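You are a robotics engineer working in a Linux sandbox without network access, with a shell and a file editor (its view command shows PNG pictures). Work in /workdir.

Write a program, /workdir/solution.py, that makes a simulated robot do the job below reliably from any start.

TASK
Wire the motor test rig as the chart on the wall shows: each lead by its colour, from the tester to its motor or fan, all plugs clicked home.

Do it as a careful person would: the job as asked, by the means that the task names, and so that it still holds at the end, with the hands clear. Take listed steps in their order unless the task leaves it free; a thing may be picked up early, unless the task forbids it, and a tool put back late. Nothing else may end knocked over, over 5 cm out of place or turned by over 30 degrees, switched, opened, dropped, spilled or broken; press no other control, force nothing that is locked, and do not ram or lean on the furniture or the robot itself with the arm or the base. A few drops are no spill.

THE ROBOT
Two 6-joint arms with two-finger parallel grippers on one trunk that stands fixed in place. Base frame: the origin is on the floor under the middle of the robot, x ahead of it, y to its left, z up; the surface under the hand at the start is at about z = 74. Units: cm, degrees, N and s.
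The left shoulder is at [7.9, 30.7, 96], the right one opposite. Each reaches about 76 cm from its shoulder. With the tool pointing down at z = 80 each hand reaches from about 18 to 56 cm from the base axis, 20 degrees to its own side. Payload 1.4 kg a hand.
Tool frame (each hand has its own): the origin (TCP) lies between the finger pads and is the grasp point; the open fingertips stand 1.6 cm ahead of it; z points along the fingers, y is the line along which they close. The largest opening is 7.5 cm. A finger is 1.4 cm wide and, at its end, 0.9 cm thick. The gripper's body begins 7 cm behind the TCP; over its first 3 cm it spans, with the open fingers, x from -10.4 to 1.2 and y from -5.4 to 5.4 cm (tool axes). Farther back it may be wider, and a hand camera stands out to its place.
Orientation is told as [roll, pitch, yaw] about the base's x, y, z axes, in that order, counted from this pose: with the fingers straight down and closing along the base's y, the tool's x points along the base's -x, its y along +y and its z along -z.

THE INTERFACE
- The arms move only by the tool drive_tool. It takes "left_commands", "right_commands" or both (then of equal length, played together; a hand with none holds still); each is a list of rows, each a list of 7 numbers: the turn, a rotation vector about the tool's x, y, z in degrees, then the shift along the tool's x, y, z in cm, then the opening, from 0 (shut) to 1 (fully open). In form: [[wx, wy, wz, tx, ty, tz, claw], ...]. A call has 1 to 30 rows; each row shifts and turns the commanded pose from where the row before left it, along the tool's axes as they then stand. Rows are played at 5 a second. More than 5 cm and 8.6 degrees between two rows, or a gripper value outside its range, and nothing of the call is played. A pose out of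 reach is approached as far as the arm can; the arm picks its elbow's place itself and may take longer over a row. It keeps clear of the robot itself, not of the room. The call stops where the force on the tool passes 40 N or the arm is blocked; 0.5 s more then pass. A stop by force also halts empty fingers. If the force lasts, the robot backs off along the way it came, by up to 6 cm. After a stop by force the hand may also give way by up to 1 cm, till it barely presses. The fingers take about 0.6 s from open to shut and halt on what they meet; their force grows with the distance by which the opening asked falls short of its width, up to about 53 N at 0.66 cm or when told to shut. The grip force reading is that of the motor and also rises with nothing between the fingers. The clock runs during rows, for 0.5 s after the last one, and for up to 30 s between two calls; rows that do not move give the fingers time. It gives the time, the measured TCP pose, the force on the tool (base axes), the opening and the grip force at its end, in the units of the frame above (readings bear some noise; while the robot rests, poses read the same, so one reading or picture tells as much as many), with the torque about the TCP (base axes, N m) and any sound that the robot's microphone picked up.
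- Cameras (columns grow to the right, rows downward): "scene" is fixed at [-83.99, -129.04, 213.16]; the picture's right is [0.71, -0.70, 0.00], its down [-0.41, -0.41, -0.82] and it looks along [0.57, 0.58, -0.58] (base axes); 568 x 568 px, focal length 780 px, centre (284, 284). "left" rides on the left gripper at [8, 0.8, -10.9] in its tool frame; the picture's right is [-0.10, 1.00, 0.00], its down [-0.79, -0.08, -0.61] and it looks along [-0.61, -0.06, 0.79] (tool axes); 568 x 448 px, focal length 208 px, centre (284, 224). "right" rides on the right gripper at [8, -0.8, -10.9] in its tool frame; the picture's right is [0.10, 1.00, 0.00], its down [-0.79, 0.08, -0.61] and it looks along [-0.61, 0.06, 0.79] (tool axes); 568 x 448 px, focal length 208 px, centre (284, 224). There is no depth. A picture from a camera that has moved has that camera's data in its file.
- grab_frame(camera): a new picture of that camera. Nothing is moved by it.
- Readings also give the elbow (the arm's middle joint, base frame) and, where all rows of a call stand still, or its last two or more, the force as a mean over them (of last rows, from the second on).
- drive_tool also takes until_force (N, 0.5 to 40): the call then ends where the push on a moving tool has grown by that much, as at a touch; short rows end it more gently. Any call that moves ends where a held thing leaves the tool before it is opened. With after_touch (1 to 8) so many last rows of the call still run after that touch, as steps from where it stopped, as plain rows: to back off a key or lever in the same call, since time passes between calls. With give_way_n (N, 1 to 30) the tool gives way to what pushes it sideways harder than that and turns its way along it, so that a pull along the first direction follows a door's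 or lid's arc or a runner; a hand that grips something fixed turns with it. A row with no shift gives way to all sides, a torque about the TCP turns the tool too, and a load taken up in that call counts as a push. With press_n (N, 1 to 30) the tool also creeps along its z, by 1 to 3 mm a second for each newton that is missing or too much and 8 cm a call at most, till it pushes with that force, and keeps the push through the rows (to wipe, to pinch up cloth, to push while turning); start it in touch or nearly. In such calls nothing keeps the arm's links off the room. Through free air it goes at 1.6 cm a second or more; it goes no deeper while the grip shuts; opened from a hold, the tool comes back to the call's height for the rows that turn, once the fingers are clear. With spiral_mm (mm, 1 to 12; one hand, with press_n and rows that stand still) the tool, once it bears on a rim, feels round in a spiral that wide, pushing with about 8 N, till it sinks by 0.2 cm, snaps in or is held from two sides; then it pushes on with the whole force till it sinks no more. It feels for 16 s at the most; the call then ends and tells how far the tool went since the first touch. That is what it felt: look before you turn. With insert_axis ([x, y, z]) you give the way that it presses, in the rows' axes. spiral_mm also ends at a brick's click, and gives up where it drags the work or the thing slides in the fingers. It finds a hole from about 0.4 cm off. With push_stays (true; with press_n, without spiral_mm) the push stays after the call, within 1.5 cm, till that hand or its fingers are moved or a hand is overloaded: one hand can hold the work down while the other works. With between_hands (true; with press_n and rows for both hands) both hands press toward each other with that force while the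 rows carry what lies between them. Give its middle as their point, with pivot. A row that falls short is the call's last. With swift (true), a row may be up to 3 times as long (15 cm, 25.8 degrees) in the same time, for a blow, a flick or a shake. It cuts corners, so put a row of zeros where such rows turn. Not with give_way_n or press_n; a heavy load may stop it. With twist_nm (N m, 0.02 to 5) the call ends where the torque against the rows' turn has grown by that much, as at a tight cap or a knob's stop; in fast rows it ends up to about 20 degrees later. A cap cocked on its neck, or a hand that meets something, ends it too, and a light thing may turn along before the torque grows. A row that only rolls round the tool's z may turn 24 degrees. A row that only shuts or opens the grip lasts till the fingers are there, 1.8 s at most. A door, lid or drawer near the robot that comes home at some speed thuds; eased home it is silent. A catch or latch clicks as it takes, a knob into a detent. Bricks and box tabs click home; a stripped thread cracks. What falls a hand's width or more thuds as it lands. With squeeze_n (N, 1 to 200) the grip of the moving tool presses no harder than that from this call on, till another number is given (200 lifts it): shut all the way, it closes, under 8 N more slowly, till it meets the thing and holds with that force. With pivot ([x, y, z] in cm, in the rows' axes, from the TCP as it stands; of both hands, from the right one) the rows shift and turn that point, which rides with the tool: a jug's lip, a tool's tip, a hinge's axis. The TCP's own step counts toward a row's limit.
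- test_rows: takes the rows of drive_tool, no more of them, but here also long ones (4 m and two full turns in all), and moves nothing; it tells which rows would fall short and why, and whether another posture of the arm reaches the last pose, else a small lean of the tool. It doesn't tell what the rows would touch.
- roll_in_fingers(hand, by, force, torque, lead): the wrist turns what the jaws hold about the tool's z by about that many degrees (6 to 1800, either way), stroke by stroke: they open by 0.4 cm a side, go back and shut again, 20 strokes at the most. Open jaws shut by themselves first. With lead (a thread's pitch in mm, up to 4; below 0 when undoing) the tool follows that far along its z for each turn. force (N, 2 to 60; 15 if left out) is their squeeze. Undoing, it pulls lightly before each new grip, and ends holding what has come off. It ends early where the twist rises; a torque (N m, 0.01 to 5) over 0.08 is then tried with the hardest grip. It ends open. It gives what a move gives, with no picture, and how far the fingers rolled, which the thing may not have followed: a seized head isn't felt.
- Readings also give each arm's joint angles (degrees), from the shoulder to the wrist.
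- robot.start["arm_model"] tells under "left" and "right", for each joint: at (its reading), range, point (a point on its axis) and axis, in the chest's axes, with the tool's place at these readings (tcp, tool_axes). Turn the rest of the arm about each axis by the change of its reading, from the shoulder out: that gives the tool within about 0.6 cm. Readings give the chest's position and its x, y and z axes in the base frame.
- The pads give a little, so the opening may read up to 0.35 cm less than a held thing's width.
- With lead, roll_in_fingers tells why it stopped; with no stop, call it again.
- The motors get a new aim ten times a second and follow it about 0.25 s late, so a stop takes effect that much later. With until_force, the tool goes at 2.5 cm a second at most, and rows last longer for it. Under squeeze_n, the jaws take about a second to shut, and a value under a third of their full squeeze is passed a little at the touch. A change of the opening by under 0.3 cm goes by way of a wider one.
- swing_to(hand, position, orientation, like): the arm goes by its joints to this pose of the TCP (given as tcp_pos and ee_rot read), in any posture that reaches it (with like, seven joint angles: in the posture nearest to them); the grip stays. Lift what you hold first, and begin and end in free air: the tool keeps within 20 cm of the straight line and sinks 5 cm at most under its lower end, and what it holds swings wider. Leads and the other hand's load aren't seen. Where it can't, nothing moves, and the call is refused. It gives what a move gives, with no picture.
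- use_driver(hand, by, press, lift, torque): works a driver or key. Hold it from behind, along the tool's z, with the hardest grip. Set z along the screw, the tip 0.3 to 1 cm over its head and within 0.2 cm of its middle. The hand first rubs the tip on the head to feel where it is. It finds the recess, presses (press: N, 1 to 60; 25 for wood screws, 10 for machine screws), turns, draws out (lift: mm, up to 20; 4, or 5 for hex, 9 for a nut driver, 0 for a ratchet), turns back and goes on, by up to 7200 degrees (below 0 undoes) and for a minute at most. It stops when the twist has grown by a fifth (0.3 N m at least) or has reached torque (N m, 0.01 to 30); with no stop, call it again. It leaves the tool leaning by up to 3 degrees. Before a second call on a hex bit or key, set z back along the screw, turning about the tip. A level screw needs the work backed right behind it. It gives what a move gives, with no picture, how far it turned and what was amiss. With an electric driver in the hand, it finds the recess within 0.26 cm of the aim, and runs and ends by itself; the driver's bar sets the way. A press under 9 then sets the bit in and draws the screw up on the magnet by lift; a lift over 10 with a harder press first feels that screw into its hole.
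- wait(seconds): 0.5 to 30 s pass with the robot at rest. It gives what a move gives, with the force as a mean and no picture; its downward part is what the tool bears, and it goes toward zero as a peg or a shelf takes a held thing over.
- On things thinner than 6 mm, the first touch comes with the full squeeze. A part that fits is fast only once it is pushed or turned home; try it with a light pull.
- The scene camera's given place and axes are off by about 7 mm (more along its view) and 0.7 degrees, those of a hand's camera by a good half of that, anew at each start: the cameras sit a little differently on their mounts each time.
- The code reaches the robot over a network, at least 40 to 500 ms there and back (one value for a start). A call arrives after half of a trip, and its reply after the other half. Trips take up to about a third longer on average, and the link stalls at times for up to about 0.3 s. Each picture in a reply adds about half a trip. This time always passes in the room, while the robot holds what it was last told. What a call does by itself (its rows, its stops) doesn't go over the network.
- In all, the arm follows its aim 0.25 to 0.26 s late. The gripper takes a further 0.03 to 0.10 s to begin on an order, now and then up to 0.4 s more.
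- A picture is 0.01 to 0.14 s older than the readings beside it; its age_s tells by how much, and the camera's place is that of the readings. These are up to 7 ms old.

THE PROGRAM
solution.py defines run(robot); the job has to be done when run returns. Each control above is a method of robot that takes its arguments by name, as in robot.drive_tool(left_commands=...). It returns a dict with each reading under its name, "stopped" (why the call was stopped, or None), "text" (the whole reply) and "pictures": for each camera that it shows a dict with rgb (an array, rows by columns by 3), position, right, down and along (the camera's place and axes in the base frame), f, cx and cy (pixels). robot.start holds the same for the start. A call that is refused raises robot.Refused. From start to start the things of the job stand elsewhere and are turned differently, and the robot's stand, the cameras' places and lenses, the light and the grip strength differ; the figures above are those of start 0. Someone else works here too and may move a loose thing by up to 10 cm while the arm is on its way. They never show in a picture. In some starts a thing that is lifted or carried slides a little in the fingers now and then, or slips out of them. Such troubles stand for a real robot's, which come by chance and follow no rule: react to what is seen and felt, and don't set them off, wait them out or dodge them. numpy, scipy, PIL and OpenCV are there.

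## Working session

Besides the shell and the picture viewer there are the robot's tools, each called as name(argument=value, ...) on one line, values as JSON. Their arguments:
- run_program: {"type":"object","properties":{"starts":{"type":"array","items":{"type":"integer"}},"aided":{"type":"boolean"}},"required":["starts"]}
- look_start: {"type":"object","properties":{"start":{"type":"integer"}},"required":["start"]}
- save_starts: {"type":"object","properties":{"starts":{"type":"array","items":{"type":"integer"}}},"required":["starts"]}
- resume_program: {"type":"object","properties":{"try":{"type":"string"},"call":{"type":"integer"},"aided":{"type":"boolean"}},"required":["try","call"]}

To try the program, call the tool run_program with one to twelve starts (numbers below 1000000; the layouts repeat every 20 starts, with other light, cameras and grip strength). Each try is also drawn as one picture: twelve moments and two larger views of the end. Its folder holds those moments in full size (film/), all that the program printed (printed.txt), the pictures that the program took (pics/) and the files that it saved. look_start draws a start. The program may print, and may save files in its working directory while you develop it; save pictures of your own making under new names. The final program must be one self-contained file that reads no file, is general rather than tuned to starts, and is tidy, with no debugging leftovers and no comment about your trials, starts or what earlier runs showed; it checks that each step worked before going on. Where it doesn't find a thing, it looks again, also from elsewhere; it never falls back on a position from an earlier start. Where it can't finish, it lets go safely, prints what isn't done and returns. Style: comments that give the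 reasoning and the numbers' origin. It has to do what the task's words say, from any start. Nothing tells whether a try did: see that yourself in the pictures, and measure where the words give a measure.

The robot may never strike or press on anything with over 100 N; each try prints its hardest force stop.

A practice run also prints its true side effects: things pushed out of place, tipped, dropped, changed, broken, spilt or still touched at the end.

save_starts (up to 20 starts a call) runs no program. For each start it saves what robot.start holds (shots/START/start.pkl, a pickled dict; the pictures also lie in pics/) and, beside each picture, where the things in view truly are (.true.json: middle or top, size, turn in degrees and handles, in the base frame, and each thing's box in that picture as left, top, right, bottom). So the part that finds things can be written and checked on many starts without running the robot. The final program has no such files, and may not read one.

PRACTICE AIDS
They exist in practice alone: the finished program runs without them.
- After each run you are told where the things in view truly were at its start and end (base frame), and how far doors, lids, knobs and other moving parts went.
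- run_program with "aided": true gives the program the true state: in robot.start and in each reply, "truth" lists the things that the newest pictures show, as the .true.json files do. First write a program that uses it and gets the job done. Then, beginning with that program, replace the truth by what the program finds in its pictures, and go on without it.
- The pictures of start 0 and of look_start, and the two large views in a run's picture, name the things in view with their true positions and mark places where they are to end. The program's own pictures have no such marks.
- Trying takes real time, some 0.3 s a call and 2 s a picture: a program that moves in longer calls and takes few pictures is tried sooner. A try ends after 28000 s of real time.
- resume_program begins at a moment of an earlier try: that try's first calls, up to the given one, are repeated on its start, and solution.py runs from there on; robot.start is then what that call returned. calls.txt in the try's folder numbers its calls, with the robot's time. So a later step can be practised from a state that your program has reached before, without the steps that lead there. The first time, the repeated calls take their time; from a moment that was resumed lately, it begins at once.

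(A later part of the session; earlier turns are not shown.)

```bash
cd /workdir && sed -n 1,370p src/c_job.py
```

```text
# --------------------------------------------------------------------------
# How the hand holds a plug
# --------------------------------------------------------------------------

# The corners (tool x, z) with which a finger touches things: its straight back edge, its tip,
# then the steps of its sloping edge. The first step stands 3.3 cm out.
FINGER_CORNERS = np.array([(0.55, 0, -3.0), (0.45, 0, 1.68), (-0.8, 0, 1.55), (-3.3, 0, 0.55), (-5.2, 0, -1.6),
                           (-7.1, 0, -3.7)])
FINGER_EDGE = np.vstack([np.linspace(a, b, 15) for a, b in zip(FINGER_CORNERS, FINGER_CORNERS[1:4])])
# So a plug only gets home if it is held at its rear by fingers that lean toward the socket.
# At 50 degrees that step is 2.55 cm ahead of the TCP and stays 0.35 cm behind the body's
# front; a few degrees more would bring the camera down onto the leads on the mat.
PLUGGING_LEAN, PLUGGING_BACK = 50.0, 1.8
LOW, HIGH = 0.2, 0.5   # fingertips over the mat: on a clear mat, and clearing a cable
READY = 2.7            # opening round a plug; it fits between the tester's plugs, 3.7 cm apart
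HOVER = 6.0            # over the grasp: the fingertips clear plugs that are in their sockets


def hold(lean, back, gap):
    """The tool's pose in the frame of a lying plug: leaning toward its nose, the TCP `back`
    behind its middle and the fingers' lowest point `gap` over its underside."""
    T = pose((-back, 0, 0), pitch=-lean) @ DOWN
    return shifted(T, (0, 0, gap - BODY[2] / 2 - apply(T, FINGER_CORNERS)[:, 2].min()))


def hand_points():
    """Points on the outside of the ready hand, with its camera, in the tool frame."""
    fingers = [corner + (0, y, 0) for corner in FINGER_CORNERS for y in np.linspace(-1, 1, 3) * (2.5 - corner[2] / 4)]
    palm = itertools.product(np.linspace(-10.4, 1.2, 4), np.linspace(-5.4, 5.4, 4), (-7, -10))
    camera = itertools.product((6.8, 9.2), (-2, 2), (-9.7, -12.1))
    return np.array([*fingers, *palm, *camera])


HAND_POINTS = hand_points()


def meets_rig(tool, filled):
    """Whether the hand would touch the rig (its board reaches from y = -32.5 to 27, the
    motors' pulleys to z = 6.5, the fan to 8.8) or a plug in its socket; with 4 mm to spare."""
    x, y, z = apply(tool, HAND_POINTS).T
    top = np.where(abs(y - SOCKETS["load", "FAN"][0]) < 3.5, 8.8, np.where(x > 1, 6.5, RIG_TOP))
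    hit = (x > -0.4) & (y > -33) & (y < 27.5) & (z < top + 0.4)
    for socket in filled:
        hit |= (x > -BODY[0] - BOOT - 0.4) & (abs(y - SOCKETS[socket][0]) < 1.2) & (z < 1)
    return hit.any()


def grid(T, xs, ys, zs):
    return apply(T, np.stack(np.meshgrid(*(np.arange(low, high + 0.01, 0.2) for low, high in (xs, ys, zs))),
                             -1).reshape(-1, 3))


def at_socket(socket, gap, height=0.0):
    """A plug's pose with its tip `gap` before a socket."""
    return pose((-TIP - gap, SOCKETS[socket][0], height))


class Grasp(namedtuple("Grasp", "arm plug lean back turn")):
    """A way to take a lying plug; with `turn` = 180 the hand faces its tail."""

    @classmethod
    def for_plugging(cls, arm, plug):
        return cls(arm, plug, PLUGGING_LEAN, PLUGGING_BACK, 0)

    @classmethod
    def from_above(cls, arm, plug, lean, turn=0, ahead=0.0):
        pad = apply(hold(lean, 0, 0), (-0.15, 0, 1.15))[0]  # the middle of the part that grips
        return cls(arm, plug, lean, pad - ahead, turn)

    def tool(self, T, gap=HIGH):
        """For plugging, the hand follows a plug whose tail is propped up."""
        pitch = dip(T) if self.lean == PLUGGING_LEAN and dip(T) > CLEAR_DIP else 0
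        return level(T) @ pose(pitch=pitch, yaw=self.turn) @ hold(self.lean, self.back, gap)

    def footprint(self, height, ys=(-2.2, -1.8, -1.4, -1.1, 1.1, 1.4, 1.8, 2.2)):
        """Where the fingers come within `height` of the mat as they go down and close."""
        points = apply(self.tool(self.plug.T, LOW), np.vstack([FINGER_EDGE + (0, y, 0) for y in ys]))
        return points[points[:, 2] < points[:, 2].min() - LOW + height]

    def cable_beside(self, bench):
        return bench.taken(self.footprint(CABLE + 0.3)) > 0.03

    def hindrance(self, bench, raised):
        """A cost for what lies in the fingers' way: little for a cable on the mat, which they can
        clear; much for a plug, and for a cable that they would trap and carry off. The leads
        of the `raised` colours hang from sockets."""
        others = [colour for colour in COLOURS if colour != self.plug.colour]
        T, low = level(self.plug.T), self.footprint(BODY[2] + 0.1)
        beside = [apply(inv(plug.T), low) for plug in bench.plugs if plug is not self.plug]
        return (0.3 * self.cable_beside(bench)
                + 4 * any(((abs(p[:, 0] - 0.1) < 1.8) & (abs(p[:, 1]) < 0.85)).any() for p in beside)
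                + 4 * ramp(bench.taken(grid(T, (-0.8, 0.8), (-0.4, 0.4), (0, 0)), others), 0.05, 0.2)
                + 3 * ramp(bench.hanging(grid(T, (-1.5, 2.0), (-1.8, 1.8), (0.7, 2.7)), set(raised) & set(others)),
                           0.01, 0.06))


# --------------------------------------------------------------------------
# The order of work
# --------------------------------------------------------------------------

SPAN = 32    # a lead is 38 cm long; with its plugs farther apart than this it is taut
SLACK = 25   # up to here the springy cable doesn't drag the one plug after the other
APART = 5.2  # between the plugs of a lead that is laid aside: room for a finger
NEAR = 2.5   # a plug this close to where it should lie is left there
MAT_Y = (-41, 37)
SHARED_Y = (-15, 12)  # both arms reach this part of the bench

# A lead as the plan sees it: the y range of its loose plugs and of its sockets, whether one end
# is in already, whether it has to be laid better first, and a cost for starting with it now.
Lead = namedtuple("Lead", "lying lane begun awkward delay")


def gap_between(a, b):
    return max(a[0] - b[1], b[0] - a[1])


def passes(start, end, y):
    return (y - start) * (y - end) < 0


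def covered(lying, lane):
    """How surely (0 to 1) the loop of a lead plugged in at `lane` lies on or by these plugs."""
    return min(max((4 - gap_between(lying, lane)) / 2.5, 0), 1)


def first_move(leads, done, stacked):
    """(colour, None) to plug a lead in, or (colour, y) to lay it aside there.

    A plugged lead lies over whatever is loose in front of its sockets, and such a plug can
    hardly be got out without pulling on it. So this searches for the cheapest way in which each
    lead finds its lane clear, counted in plugs moved. `done`: the lanes of finished leads."""
    lanes = [lead.lane for lead in leads.values()] + done
    edges = sorted({round(y) for lane in lanes for y in (lane[1] + 4.5 + APART / 2, lane[0] - 4.5 - APART / 2)})
    slots = [edges[0] - 4, *edges, edges[-1] + 9]
    tick = itertools.count()
    queue, settled = [(0, 0, {colour: lead.lying for colour, lead in leads.items()}, None)], set()
    while True:
        cost, _, lying, first = heapq.heappop(queue)
        if not lying:
            return first
        if tuple(lying.items()) in settled:
            continue
        settled.add(tuple(lying.items()))
        untouched = {colour for colour in lying if lying[colour] is leads[colour].lying}
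        looped = done + [lead.lane for colour, lead in leads.items() if colour not in lying]
        for colour, here in lying.items():
            lead, rest = leads[colour], {other: there for other, there in lying.items() if other != colour}
            lift = (colour in untouched) * sum(1.2 * ((upper, colour) in stacked) for upper in untouched)
            lift += 0 if first else lead.delay

            def carrying(goal, stretch):
                way = (min(here[0], goal[0]), max(here[1], goal[1]))
                return 0.15 * sum(gap_between(way, there) < 0 for there in rest.values()) + 0.3 * max(0, stretch - SLACK)

            # The first plug goes to the nearer socket; the other shouldn't be dragged, least onto a loop.
            stretch, nearer = min((max(abs(y - here[0]), abs(y - here[1])) * (not lead.begun), y) for y in lead.lane)
            dragged = [nearer + SLACK * np.sign(here[0] - nearer)] * 2
            moves = [(None, rest, carrying(lead.lane, stretch) + 2 * (lead.awkward and colour in untouched)
                      + 3 * (stretch > SLACK + 2) * max((covered(dragged, lane) for lane in looped), default=0)
                      + 7 * sum(covered(there, lead.lane) for there in rest.values()))]
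            for y in () if lead.begun else slots:
                slot = (y - APART / 2, y + APART / 2)
                steps = [(old, new) for old, new in zip(here, slot) if abs(new - old) > NEAR]
                stretch = max(slot[1] - here[0], here[1] - slot[0])
                if steps and stretch < SPAN + 4 and all(gap_between(slot, there) > 3.5 for there in rest.values()):
                    moves.append((y, {**lying, colour: slot}, carrying(slot, stretch) + stretch / 60
                                  + sum(1 + 2 * (min(step) < SHARED_Y[0] and max(step) > SHARED_Y[1]) for step in steps)
                                  + 0.15 * max(0, MAT_Y[0] - slot[0], slot[1] - MAT_Y[1])
                                  + 3 * max((covered(slot, lane) for lane in looped), default=0)))
            for y, after, extra in moves:
                heapq.heappush(queue, (cost + lift + extra, next(tick), after, first or (colour, y)))


# --------------------------------------------------------------------------
# The job
# --------------------------------------------------------------------------

# Poses in the base frame for the left arm; the right arm's are their mirror images.
PARKED = (27, 46, 100, 0)  # x, y, z and lean
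FIRST_LOOKS = ((34, 2, 95, 35), (33, 10, 95, 35), (34, -5, 95, 35), (33, 18, 95, 35))
LOOKOUTS = ((32, 16, 91, 5), (35, 1, 90, 10), (32, 31, 91, 0), (40, 22, 90, 0), (40, 6, 90, 0), (28, 12, 94, -12),
            (28, 28, 94, -12))
ROBOT_FRONT = 17.5  # below z = 88 the robot's own frame reaches to a centimetre short of this
# How a plug's tip is offered to a socket, try after try: so far aside, sliding down between these
# heights. The mouth leads it in from 2 mm off, and on the flat face it slides down by itself.
OFFERS = ((0, 0.25, 0.1), (0, 0.6, -0.45), (0.25, 0.45, -0.3), (-0.25, 0.45, -0.3))
PATIENCE = 14       # setbacks after which a lead is given up


class Job:
    def __init__(self, robot):
        self.estimate = Estimate()
        self.arms = [Arm(robot, side, self.estimate) for side in ("left", "right")]
        self.active = None
        self.chart = {}                                  # channel: colour
        self.filled = set()                              # sockets with their plug clicked home
        self.loose = {colour: [] for colour in COLOURS}  # plugs as last seen
        self.bench = None
        self.held = None                                 # (colour, pose in the tool frame)
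        self.setbacks = Counter()
        self.tipped = Counter()                          # tries to tip a plug off its side
        self.failed = []                                 # grasps that didn't work

    def sockets(self, colour):
        return [socket for socket in SOCKETS if self.chart[socket[1]] == colour]

    def open_sockets(self, colour):
        return [socket for socket in self.sockets(colour) if socket not in self.filled]

    def other_end(self, plug):
        """Where the other end of this plug's lead is; the plug's own place if that isn't known."""
        ends = ([at_socket(socket, 0)[:3, 3] for socket in self.sockets(plug.colour) if socket in self.filled]
                + [other.place for other in self.loose[plug.colour] if other is not plug])
        return (ends or [plug.place])[0]

    # ---- moving about and looking

    def rise(self, arm):
        """Straight up, till the hand is over the rig and the leads."""
        if arm.tool[2, 3] < RIG_TOP:
            arm.go(shifted(arm.tool, (-0.5, 0, RIG_TOP + 2 - arm.tool[2, 3])))

    def use(self, arm):
        """Makes this the working arm; the other waits at its side."""
        if arm is self.active:
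            return
        other = self.arms[1 - arm.index]
        self.rise(other)
        other.station(PARKED)
        self.active = arm
        for place in ((32, 14, 96, 10), (30, 28, 92, 0), (34, 4, 90, 0)):
            if not arm.calibrated:
                arm.claw = 1.0
                arm.station(place)
                arm.calibrate()

    def begin(self):
        """Finds the rig and reads the chart."""
        guesses = [(dx, 0, 0, yaw) for yaw in (0, -8, 8) for dx in (0, -4, 4)]
        found = False
        for arm, place in itertools.product(self.arms[::-1], FIRST_LOOKS):
            self.use(arm)
            arm.station(place)
            view = arm.look(starts=guesses[:1] if found else guesses)
            found |= view.located
            self.chart = (read_chart(view) if view.located else None) or {}
            if self.chart:
                return
        raise Setback("the chart couldn't be read" if found else "the rig wasn't found")

    def survey(self, colours, most):
        """Looks from up to `most` places, till all loose plugs of these leads are seen from near."""
        expected = {colour: [plug.place for plug in self.loose[colour]] for colour in colours}
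        lookouts, views = list(itertools.product(self.arms, LOOKOUTS)), []
        self.loose.update({colour: [] for colour in colours})

        def wanted(colour):
            good = [plug for plug in self.loose[colour]
                    if plug.score > 0.2 and min(abs(view.eye[1] - plug.place[1]) for view in views) < 17]
            return len(good) < len(self.open_sockets(colour))

        def effort(lookout):
            arm, place = lookout
            y = apply(inv(self.estimate.rig), (place[0], place[1] * arm.outward, 0))[1]
            off = [abs(y - last[1]) for colour in filter(wanted, colours)
                   for last in [plug.place for plug in self.loose[colour]] or expected[colour]]
            again = sum(max(0, 14 - abs(view.eye[1] - y)) for view in views)
            return 2.5 * LOOKOUTS.index(place) + np.mean(off or [0]) + again + 6 * (arm is not self.active)

        while len(views) < most and any(map(wanted, colours)):
            arm, place = min(lookouts, key=effort)
            lookouts.remove((arm, place))
            self.use(arm)
            self.rise(arm)
            arm.claw = 1.0
            arm.station(place)
            views.append(arm.look(self.filled))
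            for colour in filter(wanted, colours):
                plugs = [plug for plug in self.loose[colour] + self.find(views[-1], colour) if plug.score > 0.1]
                self.loose[colour] = distinct(plugs, 2.5)[:len(self.open_sockets(colour))]
        self.bench = Bench(views, sum(self.loose.values(), []), self.bench)

    def find(self, view, colour, near=None):
        """The loose plugs of a lead in a view; one that is in its socket isn't taken for them."""
        seated = [at_socket(socket, -NOSE[0]) for socket in self.filled]
        return [plug for plug in find_plugs(view, colour, len(self.open_sockets(colour)), near)
                if not any(PLUG_ROOM.hides(apply(inv(T), [plug.place]), apply(inv(T), view.eye))[0] for T in seated)]

    # ---- choosing

    def blocked(self, tool):
        """Whether the hand would touch the rig or the robot's own frame."""
        x, _, z = apply(self.estimate.rig @ tool, HAND_POINTS).T
        return meets_rig(tool, self.filled) or ((x < ROBOT_FRONT) & (z < 88)).any()

    def pluggable(self, plug):
        return (abs(plug.T[2, 1]) < 0.4 and -10 < dip(plug.T) < 28 and abs(heading(plug.T)) < 110
                and not self.blocked(Grasp.for_plugging(None, plug).tool(plug.T)))

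    def plan(self):
        """The next lead and where it is to go, or None if there is nothing left to try."""
        leads, done = {}, []
        for colour in COLOURS:
            lane = sorted(SOCKETS[socket][0] for socket in self.sockets(colour))
            if not self.open_sockets(colour) or self.setbacks[colour] >= PATIENCE:
                done.append(lane)
                continue
            ys = ([plug.place[1] for plug in self.loose[colour]]
                  or [T[1, 3] for T in self.bench.cable(colour)] or lane)
            begun = len(self.open_sockets(colour)) == 1
            leads[colour] = Lead((min(ys), max(ys)), lane, begun, not all(map(self.pluggable, self.loose[colour])),
                                 0.6 * max(0, self.setbacks[colour] - 2) - 4 * begun + 4)
        return first_move(leads, done, self.bench.stacked())

    def grasp_cost(self, grasp):
        tool = grasp.tool(grasp.plug.T)
        if self.blocked(tool):
            return np.inf
        tried = sum(0.7 + 0.7 * (abs(old.lean - grasp.lean) < 5)
                    for old in self.failed if np.linalg.norm(old.tool(old.plug.T)[:3, 3] - tool[:3, 3]) < 2)
        return (grasp.arm.strain(tool, shifted(tool, (0, 0, HOVER))) + tried + 0.2 * (grasp.arm is not self.active)
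                + grasp.hindrance(self.bench, {self.chart[socket[1]] for socket in self.filled}))

    def ways_to_plug(self, colour):
        """(cost, grasp, action, goal) for each plug that one arm could take straight to a socket."""
        plugs, sockets = self.loose[colour], self.open_sockets(colour)
        for arm, plug, socket in itertools.product(self.arms, filter(self.pluggable, plugs), sockets):
            grasp, goal = Grasp.for_plugging(arm, plug), at_socket(socket, -NOSE[0] - 1)
            cost = self.grasp_cost(grasp) + arm.strain(grasp.tool(goal))
            if len(plugs) == 2:
                # The other plug lies still unless it is dragged or this one passes over it, which
                # twists the lead. The loop lies flat if the left plug goes to the left socket.
                y, partner = plug.place[1], self.other_end(plug)
                its_goal = sum(SOCKETS[other][0] for other in sockets) - goal[1, 3]
                cost += (0.1 * max(0, np.linalg.norm(partner - goal[:3, 3]) - SLACK)
                         + 1.5 * passes(y, goal[1, 3], partner[1])
                         + 0.4 * ((partner[1] - y) * (its_goal - goal[1, 3]) < 0)
                         + 0.6 * (min(partner[1], its_goal) < SHARED_Y[0] - 3 and max(partner[1], its_goal) > SHARED_Y[1]))
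            yield cost, grasp, self.plug_in, socket

    def ways_to_shift(self, plug, aim=None):
        """The same for laying a plug down at y = `aim` or, with none, where it can be taken better."""
        y, partner = plug.place[1], self.other_end(plug)[1]
        if aim is None:
            lane = [SOCKETS[socket][0] for socket in self.open_sockets(plug.colour)]
            aim = y + np.clip(min(lane, key=lambda end: abs(end - y)) - y, -8, 8)
            if len(lane) == 2 and passes(y, aim + APART * np.sign(aim - y), partner):
                aim = y
        for arm, turn, lean, ahead in itertools.product(self.arms, (0, 180), (40, 20, 0, -18), (0, 0.6, -0.6)):
            grasp = Grasp.from_above(arm, plug, lean, turn, ahead)
            cost = self.grasp_cost(grasp)
            if cost < np.inf:
                there = grasp._replace(turn=0).tool(pose((-10, aim, LYING_Z)))
                yield (2.5 + cost + min(arm.strain(there), 2.5) + 0.3 * abs(ahead) + abs(lean - 25) / 100 + turn / 180
                       + abs(wrap(heading(plug.T) + turn)) / 300 - 0.4 * (not self.pluggable(plug)),
                       grasp, self.shift, aim)

    def ways_to_tug(self, colour, plugs):
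        """The same for drawing a plug out by its cable, best from 6 cm behind it."""
        others = [other for other in COLOURS if other != colour]
        anchors = [at_socket(socket, 0)[:3, 3] for socket in self.filled]
        for T in self.bench.cable(colour):
            place = T[:3, 3]
            # Within 7 cm of a socket a cable is in the air.
            if any(np.linalg.norm(place - anchor) < 7 for anchor in anchors):
                continue
            plug = min(plugs, key=lambda plug: np.linalg.norm(plug.place - place), default=None)
            away = T[:3, 0] * np.sign(T[:3, 0] @ (place - plug.place) if plug else -14 - place[0])
```

```bash
cd /workdir && sed -n 370,700p src/c_job.py
```

```text
            away = T[:3, 0] * np.sign(T[:3, 0] @ (place - plug.place) if plug else -14 - place[0])
            cost = 5.5 + (abs(np.linalg.norm(plug.place - place) - 6) / 5 if plug else 1)
            cost += 15 * self.bench.taken(grid(T, (-1, 2), (-1.6, 1.6), (0, 0)), others)
            for arm, lean in itertools.product(self.arms, (30, 10, -10)):
                grasp = Grasp.from_above(arm, Plug(colour, shifted(T, (0, 0, LYING_Z - place[2])), 0), lean)
                pull = next((pull * away for pull in (7, 5, 3)
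                             if not self.blocked(shifted(grasp.tool(grasp.plug.T), pull * away))), None)
                if pull is not None:
                    yield cost + self.grasp_cost(grasp) + (7 - np.linalg.norm(pull)) / 5, grasp, self.tug, pull

    def landing(self, arm, aim, anchor):
        """Poses for the held plug over a clear spot near y = `aim`, the best first: facing the
        rig, where it can be taken for plugging."""
        colour, held = self.held
        here = arm.tool @ held
        others = [other for other in COLOURS if other != colour]
        plugs = [plug.place for plug in self.bench.plugs if plug in self.loose[plug.colour]]
        spots = []
        for x, y in itertools.product(np.arange(-4, -21, -1.6), np.arange(MAT_Y[0] - 2, MAT_Y[1] + 7, 1.3)):
            room = grid(pose((x, y, LYING_Z)), (-3, 1.6), (-2.4, 2.4), (0, 0))
            cost = (abs(y - aim) / 4 + abs(x + 8) / 8 + 10 * self.bench.taken(room, others)
                    + 1.5 * (not self.bench.seen[self.bench.cells(room)].all())
                    + sum(4 * ramp(np.hypot((x - px) / 1.5, y - py), 4.5, 2.5) for px, py, _ in plugs)
                    + max(0, np.hypot(x - anchor[0], y - anchor[1]) - SPAN + 3) + 1.5 * passes(aim, y, anchor[1])
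                    + sum(x > -11 and abs(y - SOCKETS[socket][0]) < 4 for socket in self.filled))
            spots += [(cost + abs(yaw) / 60, pose((x, y, LYING_Z), yaw=yaw))
                      for yaw in (0, 30, -30, 60, -60, 100, -100, 140, -140) if cost < 12]
        spots = sorted(spots, key=lambda spot: spot[0])[:400]
        spots.sort(key=lambda spot: spot[0] + 2 * (not self.pluggable(Plug(colour, spot[1], 0))))
        # A plug on its side tips over beyond 37 degrees. It is tried to both sides in turn, as the
        # cable's twist may work against one; it fits its socket either way up.
        on_side = Plug(colour, here, 0).on_side
        self.tipped[colour] += on_side
        roll = 60 * (-1) ** self.tipped[colour] * on_side
        for _, T in spots:
            T = T @ pose(roll=roll) @ inv(level(here)) @ here
            tool = T @ inv(held)
            lowest = min(apply(tool, HAND_POINTS)[:, 2].min(), apply(T, PLUG_CORNERS)[:, 2].min())
            if not self.blocked(tool) and arm.strain(tool) < 1:
                yield shifted(T, (0, 0, MAT_Z + 0.25 - lowest))

    # ---- handling

    def pick(self, grasp):
        """Takes the plug, steering by the hand's camera, and lifts it clear."""
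        arm, plug = grasp.arm, grasp.plug
        gap = HIGH if grasp.cable_beside(self.bench) or grasp.lean != PLUGGING_LEAN else LOW
        arm.claw = (READY + 0.6) / OPENING
        above = shifted(grasp.tool(plug.T), (0, 0, HOVER + 2))
        self.failed.append(grasp)
        if not arm.go(shifted(above, (0, 0, 1)), above):
            raise Setback("the hand didn't get over the plug")
        view = arm.look(self.filled)
        there = self.find(view, plug.colour, plug.place)
        seen = min(there, key=lambda other: np.linalg.norm(other.place - plug.place), default=None)
        guesses = [other for other in [seen, plug] if other and abs(wrap(heading(other.T) - heading(plug.T))) < 25]
        seen = max(filter(None, (follow_plug(view, guess, [0.4, 0.4, 0.4, 6, 6, 6]) for guess in guesses)),
                   key=score, default=None)
        if not seen or seen.score < 0.42 or (seen.on_side and grasp.lean == PLUGGING_LEAN):
            raise Setback("the plug isn't as it was")
        sightings = [(view.eye, seen.place)]
        seen = triangulate(seen, sightings)
        for height in (1.8, 0, 0, 0):
            arm.claw = READY / OPENING
            if not arm.nudge(shifted(grasp.tool(seen.T, gap), (0, 0, height))):
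                raise Setback("the hand didn't get down to the plug")
            view = arm.look(self.filled)
            # Down at the mat, a cable may hide the plug from the camera; the last sight then holds.
            again = follow_plug(view, seen, [0.3, 0.2, 0.2, 2, 1, 3])
            if again:
                sightings[2:] = [(view.eye, again.place)]
                seen = triangulate(again, sightings)
            off = (arm.tool - grasp.tool(seen.T, gap))[:3, 3] @ level(seen.T)[:3, :3]
            if not height and ((abs(off) < (0.17, 0.35, 0.17)).all() or arm.bearing > 10):
                break
        if off[2] > 0.4:
            raise Setback("the fingers rest on something")
        # The pads put the plug in their middle and square to them; it keeps its height and its dip,
        # which counts only beyond the few degrees that a picture can tell.
        held = inv(arm.tool) @ level(seen.T) @ pose(pitch=dip(seen.T) * (abs(dip(seen.T)) > CLEAR_DIP))
        held[1, 3] = 0
        square = inv(hold(grasp.lean, 0, 0)) @ pose(yaw=grasp.turn)
        held[:3, :3] = (square @ pose(pitch=dip(square.T @ held)) @ pose(roll=90 * seen.on_side))[:3, :3]
        arm.grip(0)
        # The pads give, so the opening reads 0.1 to 0.2 cm less than the body's width.
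        if not -0.33 < arm.width - BODY[2 if seen.on_side else 1] < 0.05:
            raise Setback("the fingers didn't close on the plug alone")
        self.held = plug.colour, held
        self.loose[plug.colour].remove(plug)
        self.carry(arm, [shifted(arm.tool @ held, (-0.5, 0, HOVER))])

    def carry(self, arm, way, step=2.5):
        """Moves the held plug through these poses."""
        width = arm.width
        through = arm.go(*(T @ inv(self.held[1]) for T in way), step=step)
        if arm.width < width - 0.3:
            self.held = None
            raise Setback("the plug slipped out")
        if not through:
            raise Setback("the hand was stopped on its way")

    def arc(self, arm, anchor, *ending):
        """A way for the held plug to the poses `ending`, or None. It goes in a high arc over the
        lead's other end, which keeps the cable in the air: else it would plough through the
        other leads. It stays in front of the rig, where a plug that slips out can be got back."""
        start, end = arm.tool @ self.held[1], shifted(ending[0], (0, 0, max(0, 2.5 - ending[0][2, 3])))
        turn, travel = to_step(inv(start) @ end)[3:], np.linalg.norm(end[:3, 3] - start[:3, 3])
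        for radius in (SPAN - 5, SPAN - 14, 0):
            way = []
            for t in np.linspace(0, 1, 5):
                T = start @ from_step(np.r_[0, 0, 0, turn * t])
                x, y, z = start[:3, 3] * (1 - t) + end[:3, 3] * t
                x = np.clip(x, -12, -8) if radius else x
                height = np.sqrt(max(0, radius ** 2 - (x - anchor[0]) ** 2 - (y - anchor[1]) ** 2))
                T[:3, 3] = x, y, max(z, anchor[2] + min(height, HOVER + travel))
                way.append(T)
            way += [shifted(end, (way[-1][0, 3] - end[0, 3], 0, 2)), end, *ending]
            if arm.can_go(*(T @ inv(self.held[1]) for T in way)):
                return way
        return None

    def lay_down(self, arm, aim, anchor):
        """Lays the held plug on the mat near y = `aim`. Tells whether there was a way."""
        colour = self.held[0]
        for T in itertools.islice(self.landing(arm, aim, anchor), 0, 40, 2):
            way = self.arc(arm, anchor, T)
            if way:
                self.carry(arm, way[:-1] + [shifted(T, (0, 0, 1.5))])
                arm.look(self.filled, self.held[1])
                arm.nudge(T @ inv(self.held[1]))
                self.loose[colour].append(Plug(colour, T, 0))
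                self.release(arm)
                return True
        return False

    def release(self, arm):
        self.held = None
        if arm.claw < READY / OPENING - 0.1:
            arm.grip(READY - 0.3)
        self.rise(arm)

    def let_go(self, arm):
        """Frees the hand after a setback: a plug is laid on a clear spot, or else set down here."""
        try:
            if self.held and self.lay_down(arm, arm.tool[1, 3], arm.tool[:3, 3]):
                return
        except Setback:
            pass
        if self.held:
            tool = shifted(arm.tool, (min(0, -7 - arm.tool[0, 3]), 0, 0))
            arm.go(tool, shifted(tool, (0, 0, MAT_Z + 1.2 - apply(tool, HAND_POINTS)[:, 2].min())), until_force=15)
        self.release(arm)

    def shift(self, grasp, aim):
        anchor = self.other_end(grasp.plug)
        self.pick(grasp)
        if not self.lay_down(grasp.arm, aim, anchor):
            raise Setback("there is no better place for the plug")

    def tug(self, grasp, pull):
        """Pinches the cable on the mat and draws it along itself; its plug follows."""
        arm, (colour, T) = grasp.arm, (grasp.plug.colour, grasp.plug.T)
        self.failed.append(grasp)
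        arm.claw = 2.2 / OPENING
        arm.go(shifted(grasp.tool(T), (0, 0, HOVER + 3)), shifted(grasp.tool(T), (0, 0, 3)))
        near = [shifted(other, (0, 0, T[2, 3] - other[2, 3]))
                for other in Bench([arm.look(self.filled)], self.bench.plugs).cable(colour)]
        closest = min(near, key=lambda other: np.linalg.norm((other - T)[:3, 3]), default=None)
        if closest is None or np.linalg.norm((closest - T)[:3, 3]) > 2:
            raise Setback("the cable isn't where it was")
        tool = grasp.tool(shifted(T, (0, 1, 0) * ((closest - T)[:3, 3] @ T[:3, :3]) @ T[:3, :3].T), 0)
        arm.nudge(shifted(tool, (0, 0, 1)))
        arm.nudge(shifted(tool, (0, 0, -0.25)))  # just onto the mat
        arm.grip(0)
        if not 0.08 < arm.width < CABLE + 0.1:
            raise Setback("the fingers didn't close on the cable alone")
        arm.go(shifted(tool, (0, 0, 1)), shifted(tool, pull + (0, 0, 1)), step=1.5)
        self.release(arm)

    def check_hold(self, arm, taken):
        """Looks at the rig and at the plug in the hand, which may have slid since it was taken."""
        view = arm.look(self.filled, taken)
        tool = view.cam @ inv(arm.mount)
        fits = [(*fit_plug(view, tool @ taken, [0.06, 0.1, 0.2 + abs(z), 1, 0.5, 1], (0, 0, z, 0, 0, 0)), z)
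                for z in (0, -0.3, -0.6, 0.3)]
        T, _, _ = max(fits, key=lambda fit: fit[1] - 0.15 * abs(fit[2]))
        self.held = self.held[0], inv(tool) @ T

    def plug_in(self, grasp, socket):
        arm, anchor = grasp.arm, self.other_end(grasp.plug)
        self.pick(grasp)
        taken = self.held[1]
        # The plug comes down close to the rig, where no neighbour's cable can cross before it.
        way = self.arc(arm, anchor, at_socket(socket, 2.2, 2.0))
        if not way:
            raise Setback("the arm can't get to the socket")
        self.carry(arm, way)
        for aside, top, bottom in OFFERS:
            def tool(gap, height):
                return shifted(at_socket(socket, gap, height), (0, aside, 0)) @ inv(self.held[1])

            for gap in (1.2, 0.7, 0.4):
                self.check_hold(arm, taken)
                arm.nudge(tool(gap, top))
            if arm.press([tool(-0.5, top), tool(-0.6, bottom)], tool(-NOSE[0], 0), at_socket(socket, -TIP)[:3, 3]):
                self.filled.add(socket)
                return self.release(arm)
            self.carry(arm, [at_socket(socket, 1.8, 0.3)], step=0.6)
        raise Setback("the plug didn't click home")

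    def do_best(self, colour, *kinds):
        """Goes the cheapest way that the arm can. `kinds`: the ways of each kind, with what
        those of the next kind cost at least, which are only worked out if need be."""
        ways = []
        for kind, limit in kinds:
            ways = sorted(ways + list(kind), key=lambda way: way[0])
            for cost, grasp, action, goal in [way for way in ways if way[0] < limit][:30]:
                self.use(grasp.arm)
                # Tried 6 mm nearer to the robot, as the closer look may move the goal.
                tool = shifted(grasp.tool(grasp.plug.T), (-0.6, 0, 0))
                way = [shifted(tool, (0, 0, HOVER + 3)), tool, shifted(tool, (-0.5, 0, HOVER))]
                if action == self.plug_in:
                    way += [grasp.tool(at_socket(goal, 3.5, 2.5)), grasp.tool(at_socket(goal, -NOSE[0]))]
                if grasp.arm.can_go(*way):
                    action(grasp, goal)
                    if action != self.tug:
                        self.failed.pop()
                    self.setbacks[colour] += 0.4 * (action != self.plug_in)
                    return action
            ways = [way for way in ways if way[0] >= limit]
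        raise Setback("no plug is within reach" if self.loose[colour] else "no loose plug is to be seen")

    def lay_aside(self, colour, slot):
        """Moves a lead's plugs to both sides of y = `slot`: the leading one first, so that neither
        passes over the other."""
        plugs = self.loose[colour]
        ahead = 1 if plugs and slot > np.mean([plug.place[1] for plug in plugs]) else -1
        self.setbacks[colour] += 0.2
        for side in (ahead, -ahead):
            plugs = sorted(self.loose[colour], key=lambda plug: side * plug.place[1])[-1:]
            aim = slot + side * APART / 2
            if not plugs or abs(plugs[0].place[1] - aim) > NEAR:
                action = self.do_best(colour, (self.ways_to_shift(plugs[0], aim) if plugs else (), 5.5),
                                      (self.ways_to_tug(colour, plugs), 20))
                if action == self.tug or side != ahead:
                    return
                self.survey([colour], 6)

    def wire(self, colour):
        """Plugs a lead in, after laying its plugs better where they can't be taken so."""
        while True:
            plugs = self.loose[colour]
            self.do_best(colour, (self.ways_to_plug(colour), 2.1),
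                         ((way for plug in plugs for way in self.ways_to_shift(plug)), 5.5),
                         (self.ways_to_tug(colour, plugs), 20))
            if not self.open_sockets(colour) or self.setbacks[colour] >= PATIENCE or self.popped():
                return
            self.survey([colour], 6)

    # ---- checking

    def popped(self):
        return any(arm.heard["pop"] for arm in self.arms)

    def inspect(self):
        """Looks at all plugged sockets from above and notes those whose plug is out."""
        for arm in self.arms:
            arm.heard["pop"] = 0
        for y, arm in ((17, self.arms[0]), (0, None), (-20, self.arms[1])):
            sockets = [socket for socket in self.filled if abs(SOCKETS[socket][0] - y) < 8.5]
            if sockets:
                arm = arm or self.active
                self.use(arm)
                arm.claw = 1.0
                arm.go(pose((-3, y, 9), pitch=-20) @ DOWN)
                view = arm.look(self.filled)
                for socket in sockets:
                    if not self.seated(view, socket):
                        self.filled.remove(socket)

    def seated(self, view, socket):
        colour, home = self.chart[socket[1]], at_socket(socket, -NOSE[0])
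        T, fit = max((fit_plug(view, home, [0.6, 0.1, 0.05, 1, 1, 2], (x, 0, 0, 0, 0, 0)) for x in (0, -0.5)),
                     key=lambda result: result[1])
        # A plug that only rests in the mouth stands out by the length of its nose.
        return colour_share(view, colour, T) > 0.3 and T[0, 3] - home[0, 3] > -0.7 * NOSE[0]

    def run(self):
        self.begin()
        while True:
            self.survey(COLOURS, 5)
            move = self.plan()
            if move is None:
                before = len(self.filled)
                self.inspect()
                if len(self.filled) == before:
                    return
                continue
            colour, slot = move
            try:
                if not self.loose[colour]:
                    self.survey([colour], 10)
                if slot is None:
                    self.wire(colour)
                else:
                    self.lay_aside(colour, slot)
            except Setback as setback:
                print(f"{colour} lead: {setback}")
                self.setbacks[colour] += 1
                self.let_go(self.active)
            if self.popped():
                self.inspect()

    def finish(self):
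        for arm in sorted(self.arms, key=lambda arm: arm is not self.active):
            self.let_go(arm)
            arm.station(PARKED)


def run(robot):
    job = Job(robot)
    try:
        job.run()
    except (Setback, robot.Refused) as reason:
        print(f"Stopped: {reason}")
    job.finish()
    left = [f"{end} {channel}" for end, channel in SOCKETS if (end, channel) not in job.filled]
    print("Not plugged in: " + ", ".join(left) if left else "All ten plugs are clicked home.")
```

```bash
cd /workdir && cat exp7.py src/dev.py; cat lf.sh; cat mp.py; ls runs | tail -20
```

```text
def facing(T):
    """Azimuth to which the upper side of a plug faces that hangs from a plug held at T."""
    axis = np.cross(T[:3, 0], (0, 0, 1))
    up = from_step(np.r_[0, 0, 0, axis / np.linalg.norm(axis) * (90 + dip(T))])[:3, :3] @ T[:3, 2]
    return np.degrees(np.arctan2(up[1], up[0]))

def hang(job, arm, places, psi):
    held = job.held[1]; best = None
    for az, lean, roll in itertools.product(range(-75, 76, 15), (50, 70, 90), (0, 40, -40, 80, -80)):
        R = pose(pitch=-lean, yaw=az) @ DOWN @ pose(yaw=roll) @ held
        R[:3, 3] = 0
        c = (0 if psi is None else abs(wrap(facing(R) - psi)) / 40) + abs(roll) / 200 + lean / 300 + abs(az) / 500
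        if best is None or c < best[0]:
            c += arm.strain(*(shifted(R, p) @ inv(held) for p in places))
            if best is None or c < best[0]: best = c, R, (az, lean, roll)
    print('  hang', best[0], best[2], 'facing', facing(best[1]), 'wanted', psi)
    return [shifted(best[1], p) for p in places]

def truth(robot, tag, colours):
    r = robot.grab_frame(camera='scene'); rig = JOB[0].estimate.rig
    print('  TRUTH', tag, '#%d' % robot.n, ' '.join('%s(%.0f,%.0f,%.0f y%.0f t%.0f h%.1f)' % (t['name'][0], *apply(inv(rig), t['centre']), wrap(t['yaw'] + 90), t.get('tilt', 0), np.diff(t['foot_top_z'])[0]) for t in r['truth'] if t['name'].split()[0] in colours and 'plug' in t['name']))

def draw_out(job, colour, side, arm, y_land, tau, others):
    robot = arm.robot
    plug = max(job.loose[colour], key=lambda p: side * p.place[1])
    ways = [(job.grasp_cost(g) - 1 * (g.lean == 50) + abs(g.lean - 40) / 50, g) for g in [Grasp.for_plugging(arm, plug)] * int(job.pluggable(plug)) + [Grasp.from_above(arm, plug, l) for l in (40, 20, 0)]]
    g = min(ways, key=lambda w: w[0])[1]; print('DRAW', colour, side, fmt(g))
    job.use(arm); job.pick(g); job.failed.pop()
    cab = job.bench.cable(colour); far = max((T[:3, 3] for T in cab), key=lambda p: np.linalg.norm(p - plug.place))
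    over = (far + plug.place) / 2 if False else far * 0.7 + plug.place * 0.3
    over[0] = max(over[0], 27 - job.estimate.x[0])
    top = MAT_Z + 42
    a, b = hang(job, arm, [(over[0] + 2, over[1], top - 14), (over[0] + 2, over[1], top)], None)
    print(arm.can_go(*(T @ inv(job.held[1]) for T in (a, b))))
    job.carry(arm, [a], step=2); truth(robot, 'half', [colour] + others)
    job.carry(arm, [b], step=2); truth(robot, 'top', [colour] + others)
    d = np.array([np.cos(np.radians(tau)), np.sin(np.radians(tau)), 0])
    p0 = np.array([-4, y_land, top]); p1 = p0 - (0, 0, 4); p2 = p1 + 13 * d * (0.7, 1, 1) - (0, 0, 14)
    way = hang(job, arm, [p0, p1, p2], wrap(tau + 180) if abs(tau) < 150 else 180)
    print(arm.can_go(*(T @ inv(job.held[1]) for T in way)))
    job.carry(arm, way[:1], step=2); robot.wait(seconds=1); truth(robot, 'over', [colour] + others)
    job.carry(arm, way[1:], step=1.5); truth(robot, 'toppled', [colour] + others)
    anchor = np.array([-6, y_land, LYING_Z])
    ok = job.lay_down(arm, y_land + side * 9, anchor); print('laid', ok)
    if not ok: job.let_go(arm)
    job.survey(COLOURS, 5); truth(robot, 'end', [colour] + others)

def _run(robot):
    job = Job(robot); job.begin(); job.survey(COLOURS, 5)
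    L, R = job.arms
    g = job.loose['green'][0].place; key = round(max(p.place[1] for p in job.loose['green'])), round(job.estimate.x[1] / 10)
    print(key)
    if key[1] == -1: todo = [('blue', 1, R, -38, 110, ['red']), ('green', -1, L, 36, -110, []), ('yellow', -1, L, 22, 180, [])]
    elif job.estimate.x[0] < 48: todo = [('red', 1, R, -38, 110, ['white', 'blue']), ('green', -1, L, 36, 180, []), ('yellow', -1, L, 22, -120, [])]
    else: todo = [('green', -1, L, 38, -110, ['yellow']), ('red', 1, R, -36, 180, ['blue']), ('white', 1, R, -5, 120, [])]
    for t in todo:
        try: draw_out(job, *t)
        except Setback as e:
            print('setback', e); job.let_go(job.active); job.survey(COLOURS, 5)
    job.finish()


# ---- development only ----
import pickle, time, traceback
np.set_printoptions(suppress=True, linewidth=200, precision=2, legacy='1.25')
LOG = []
class Spy:
    def __init__(s, robot): s.r = robot; s.start = robot.start; s.Refused = robot.Refused; s.n = 0; s.truth = robot.start.get('truth'); s.t=0
    def __getattr__(s, name):
        f = getattr(s.r, name)
        def call(**kw):
            s.n += 1
            r = f(**kw)
            if r.get('truth') and name == 'grab_frame': s.truth = r['truth']
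            s.t = r.get('t', s.t)
            extra = [l for l in r['text'].split('\n') if not l.startswith(('left_', 'right_', 'chest', 't:', 'taken', 'left joints allow', 'right joints allow', 'every row', ' stops so', 'stops so', 'force stops')) and 'stops so far' not in l[:30]]
            if extra: print('   #%d' % s.n, 'TEST' * (name == 'test_rows'), ' | '.join(extra)[:110 if name == 'test_rows' else 330])
            LOG.append(dict(n=s.n, name=name, kw=kw, r={k: v for k, v in r.items() if k != 'pictures'}))
            return r
        return call
def show(T): return '%s %s' % (T[:3, 3].round(2), Rotation.from_matrix(T[:3, :3]).as_euler('xyz', degrees=True).round(1))
JOB = [None]
def tp(colour, near):
    job = JOB[0]; robot = job.arms[0].robot
    c = [(np.linalg.norm(apply(inv(job.estimate.rig), t['centre']) - near), t) for t in robot.truth or [] if t['name'] == colour + ' plug']
    if not c: return ''
    t = min(c, key=lambda a: a[0])[1]
    return 'TRUE %s yaw %.0f tilt %s' % (t['centre'], t['yaw'] + 90 - job.estimate.x[3], t.get('tilt'))
def fmt(a):
    if isinstance(a, Grasp): return '<%s %s lean %s back %.1f turn %s>' % (a.arm.side, fmt(a.plug), a.lean, a.back, a.turn)
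    if isinstance(a, Plug): return '%s %s s%.2f' % (a.colour, show(a.T), a.score)
    if isinstance(a, Arm): return a.side
    if isinstance(a, View): return ''
    if isinstance(a, np.ndarray) and a.shape == (4, 4): return show(a)
    if isinstance(a, list): return '[%d]' % len(a) if a and isinstance(a[0], View) else '[' + ', '.join(map(fmt, a)) + ']'
    return str(a)
def trace(cls, name, before=False, after=None):
    f = getattr(cls, name)
    def g(self, *a, **k):
        robot = JOB[0].arms[0].robot
        if before: print('#%d t%.0f %s' % (robot.n, robot.t, name), *map(fmt, a))
        r = f(self, *a, **k)
        if after: print('  #%d %s ->' % (robot.n, name), after(self, r, *a))
        return r
    setattr(cls, name, g)
_look = Arm.look
def look(self, *a, **k):
    before = self.tool
    v = _look(self, *a, **k)
    LOG[-1].update(side=self.side, cam=v.cam, tool=self.tool, mount=self.mount, width=self.width, x=self.estimate.x.copy(), located=v.located, filled=set(a[0]) if a else set(), held=a[1] if len(a) > 1 else None)
    d = to_step(inv(before) @ self.tool); R = before[:3, :3]
    if not v.located or np.abs(d[:3]).max() > .35: print('   #%d look %s %s tool' % (self.robot.n, self.side[0], 'ok' if v.located else 'NOT LOCATED'), show(self.tool @ DOWN), 'corr', R @ d[:3], (R @ d[3:]).round(1))
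    return v
Arm.look = look
_follow = follow_plug
def follow_plug(view, plug, spread):
    r = _follow(view, plug, spread); a = JOB[0].active
    LOG[-1].update(prior=plug.T, colour=plug.colour, found=r and r.T)
    print('   #%d follow' % a.robot.n, fmt(r), r and 'share %.2f rel %s' % (colour_share(view, r.colour, r.T), apply(inv(level(r.T)), a.tool[:3, 3])), tp(plug.colour, plug.place))
    return r
GR = hold(PLUGGING_LEAN, PLUGGING_BACK, LOW)
trace(Job, 'begin', after=lambda s, r: (s.chart, s.estimate.x[:4]))
def short(p): return '%s(%.0f,%.0f,%.0f%s s%.1f)' % (p.colour[0], *p.place[:2], heading(p.T), ' SIDE' * bool(p.on_side), p.score)
def surveyed(s, r, cs, most):
    b = s.bench; n = s.arms[0].robot.n
    if b.views:
        im = np.zeros(b.PLACES.shape[:2] + (3,), np.uint8); im[b.seen] = 50
        for c, col in zip(COLOURS, [(0, 0, 255), (0, 200, 0), (255, 60, 60), (0, 255, 255), (255, 255, 255)]):
            im[b.masks[c] > 0] = col
            for p in s.loose[c]: cv2.polylines(im, [np.array(b.cells(apply(p.T, [(-1.1, -.8, 0), (1.1, -.8, 0), (1.9, 0, 0), (1.1, .8, 0), (-1.1, .8, 0)]))[::-1], np.int32).T.copy()], True, col, 2)
        cv2.imwrite('map_%03d.png' % n, im[::-1, ::-1])
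    return '%d views ' % len(b.views) + ' '.join(short(p) for c in cs for p in s.loose[c])
trace(Job, 'survey', after=surveyed)
trace(Job, 'plan', after=lambda s, r: (r, s.bench.stacked()))
trace(Job, 'plug_in', True); trace(Job, 'shift', True); trace(Job, 'tug', True, lambda s, r, g, p: g.arm.width); trace(Job, 'inspect', True)
trace(Job, 'pick', after=lambda s, r, g: 'held %s width %s' % (show(hold(g.lean, g.back, LOW) @ s.held[1]), g.arm.width))
trace(Job, 'arc', after=lambda s, r, *a: r and 'top %.0f end %s' % (max(T[2, 3] for T in r), show(r[-1])))
trace(Job, 'check_hold', after=lambda s, r, a, h: 'held %s plug %s %s' % (show(GR @ s.held[1]), show(a.tool @ s.held[1]), tp(s.held[0], (a.tool @ s.held[1])[:3, 3])))
trace(Arm, 'press', after=lambda a, r, *_: '%s tip %s' % (r, JOB[0].held and apply(a.tool @ JOB[0].held[1], (TIP, 0, 0))))
def seat_info(s, r, view, socket):
    colour, home = s.chart[socket[1]], at_socket(socket, -NOSE[0])
    return socket, r, view.located, [(round(T[0, 3] - home[0, 3], 2), round(f, 2), round(float(colour_share(view, colour, T)), 2)) for T, f in (fit_plug(view, home, [0.6, 0.1, 0.05, 1, 1, 2], (x, 0, 0, 0, 0, 0)) for x in (0, -0.5))]
trace(Job, 'seated', after=seat_info)
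trace(Arm, 'calibrate', after=lambda s, r: (s.calibrated, to_step(inv(s.given_mount) @ s.mount)))
_init = Job.__init__
def init(self, robot): JOB[0] = self; _init(self, robot)
Job.__init__ = init
_run = run
def run(robot):
    t = time.time()
    try: _run(Spy(robot))
    finally:
        pickle.dump(LOG, open('log.pkl', 'wb')); print('rig', JOB[0].estimate.x[:4], 'real %.0f cpu %.0f' % (time.time() - t, time.process_time()))
#!/bin/bash
grep -E "^#|lead:|plan|press ->|heard: (pop|thud)|blocked|force on" runs/$1/printed.txt | sed -E 's/, \{.*//; s/, set\(\)//; s/ +/ /g; s/\[ /[/g; s/ lean/ l/; s/ back [-0-9.]+//; s/ turn 0//; s/([0-9])\.[0-9]*/\1/g; s/survey -> //; s/ s0//; s/ t[0-9]+ / /; s/ tip.*//; s/ \(the readings.*//' | cut -c1-${2:-110} | awk '{ if ($0 ~ /press -> True/) {printf " OK"} else if ($0 ~ /press -> False/) {printf " no"} else if ($0 ~ /plan ->/) {sub(/.*plan -> /,""); printf "\nPLAN %s", $0} else if ($0 ~ /lead:/) {sub(/.*lead:/,""); printf " !!%s", $0} else if ($0 ~ /^ #/) {printf " {%s}", $0} else {printf "\n  %s", $0} }'; echo
import glob,sys
from PIL import Image,ImageDraw
run=sys.argv[1]; lo,hi=int(sys.argv[2]),int(sys.argv[3])
fs=sorted((int(f.split('_')[-1][:-4]),f) for f in glob.glob(f'runs/{run}/map_*.png')); fs=[(n,f) for n,f in fs if lo<=n<=hi][:21]
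w,h=600,214
im=Image.new('RGB',(w*3,h*((len(fs)+2)//3)))
for k,(n,f) in enumerate(fs):
    a=Image.open(f).resize((w,h),Image.LANCZOS); d=ImageDraw.Draw(a); d.text((4,4),str(n),fill=(255,255,0))
    for y in (22.2,14.8,7.4,3.7,0,-3.7,-7.4,-14.8,-21.3,-27.9): d.line([((48-y)/94*w,0),((48-y)/94*w,6)],fill=(255,0,255),width=3)
    im.paste(a,((k%3)*w,(k//3)*h))
im.save('view/a.png')
012_start1
012_start2
012_start4
013_start1
013_start2
013_start4
014_start2
014_start4
015_start0
015_start1
015_start10
015_start13
015_start18
015_start4
015_start5
015_start6
016_start0
016_start1
016_start10
016_start4
```

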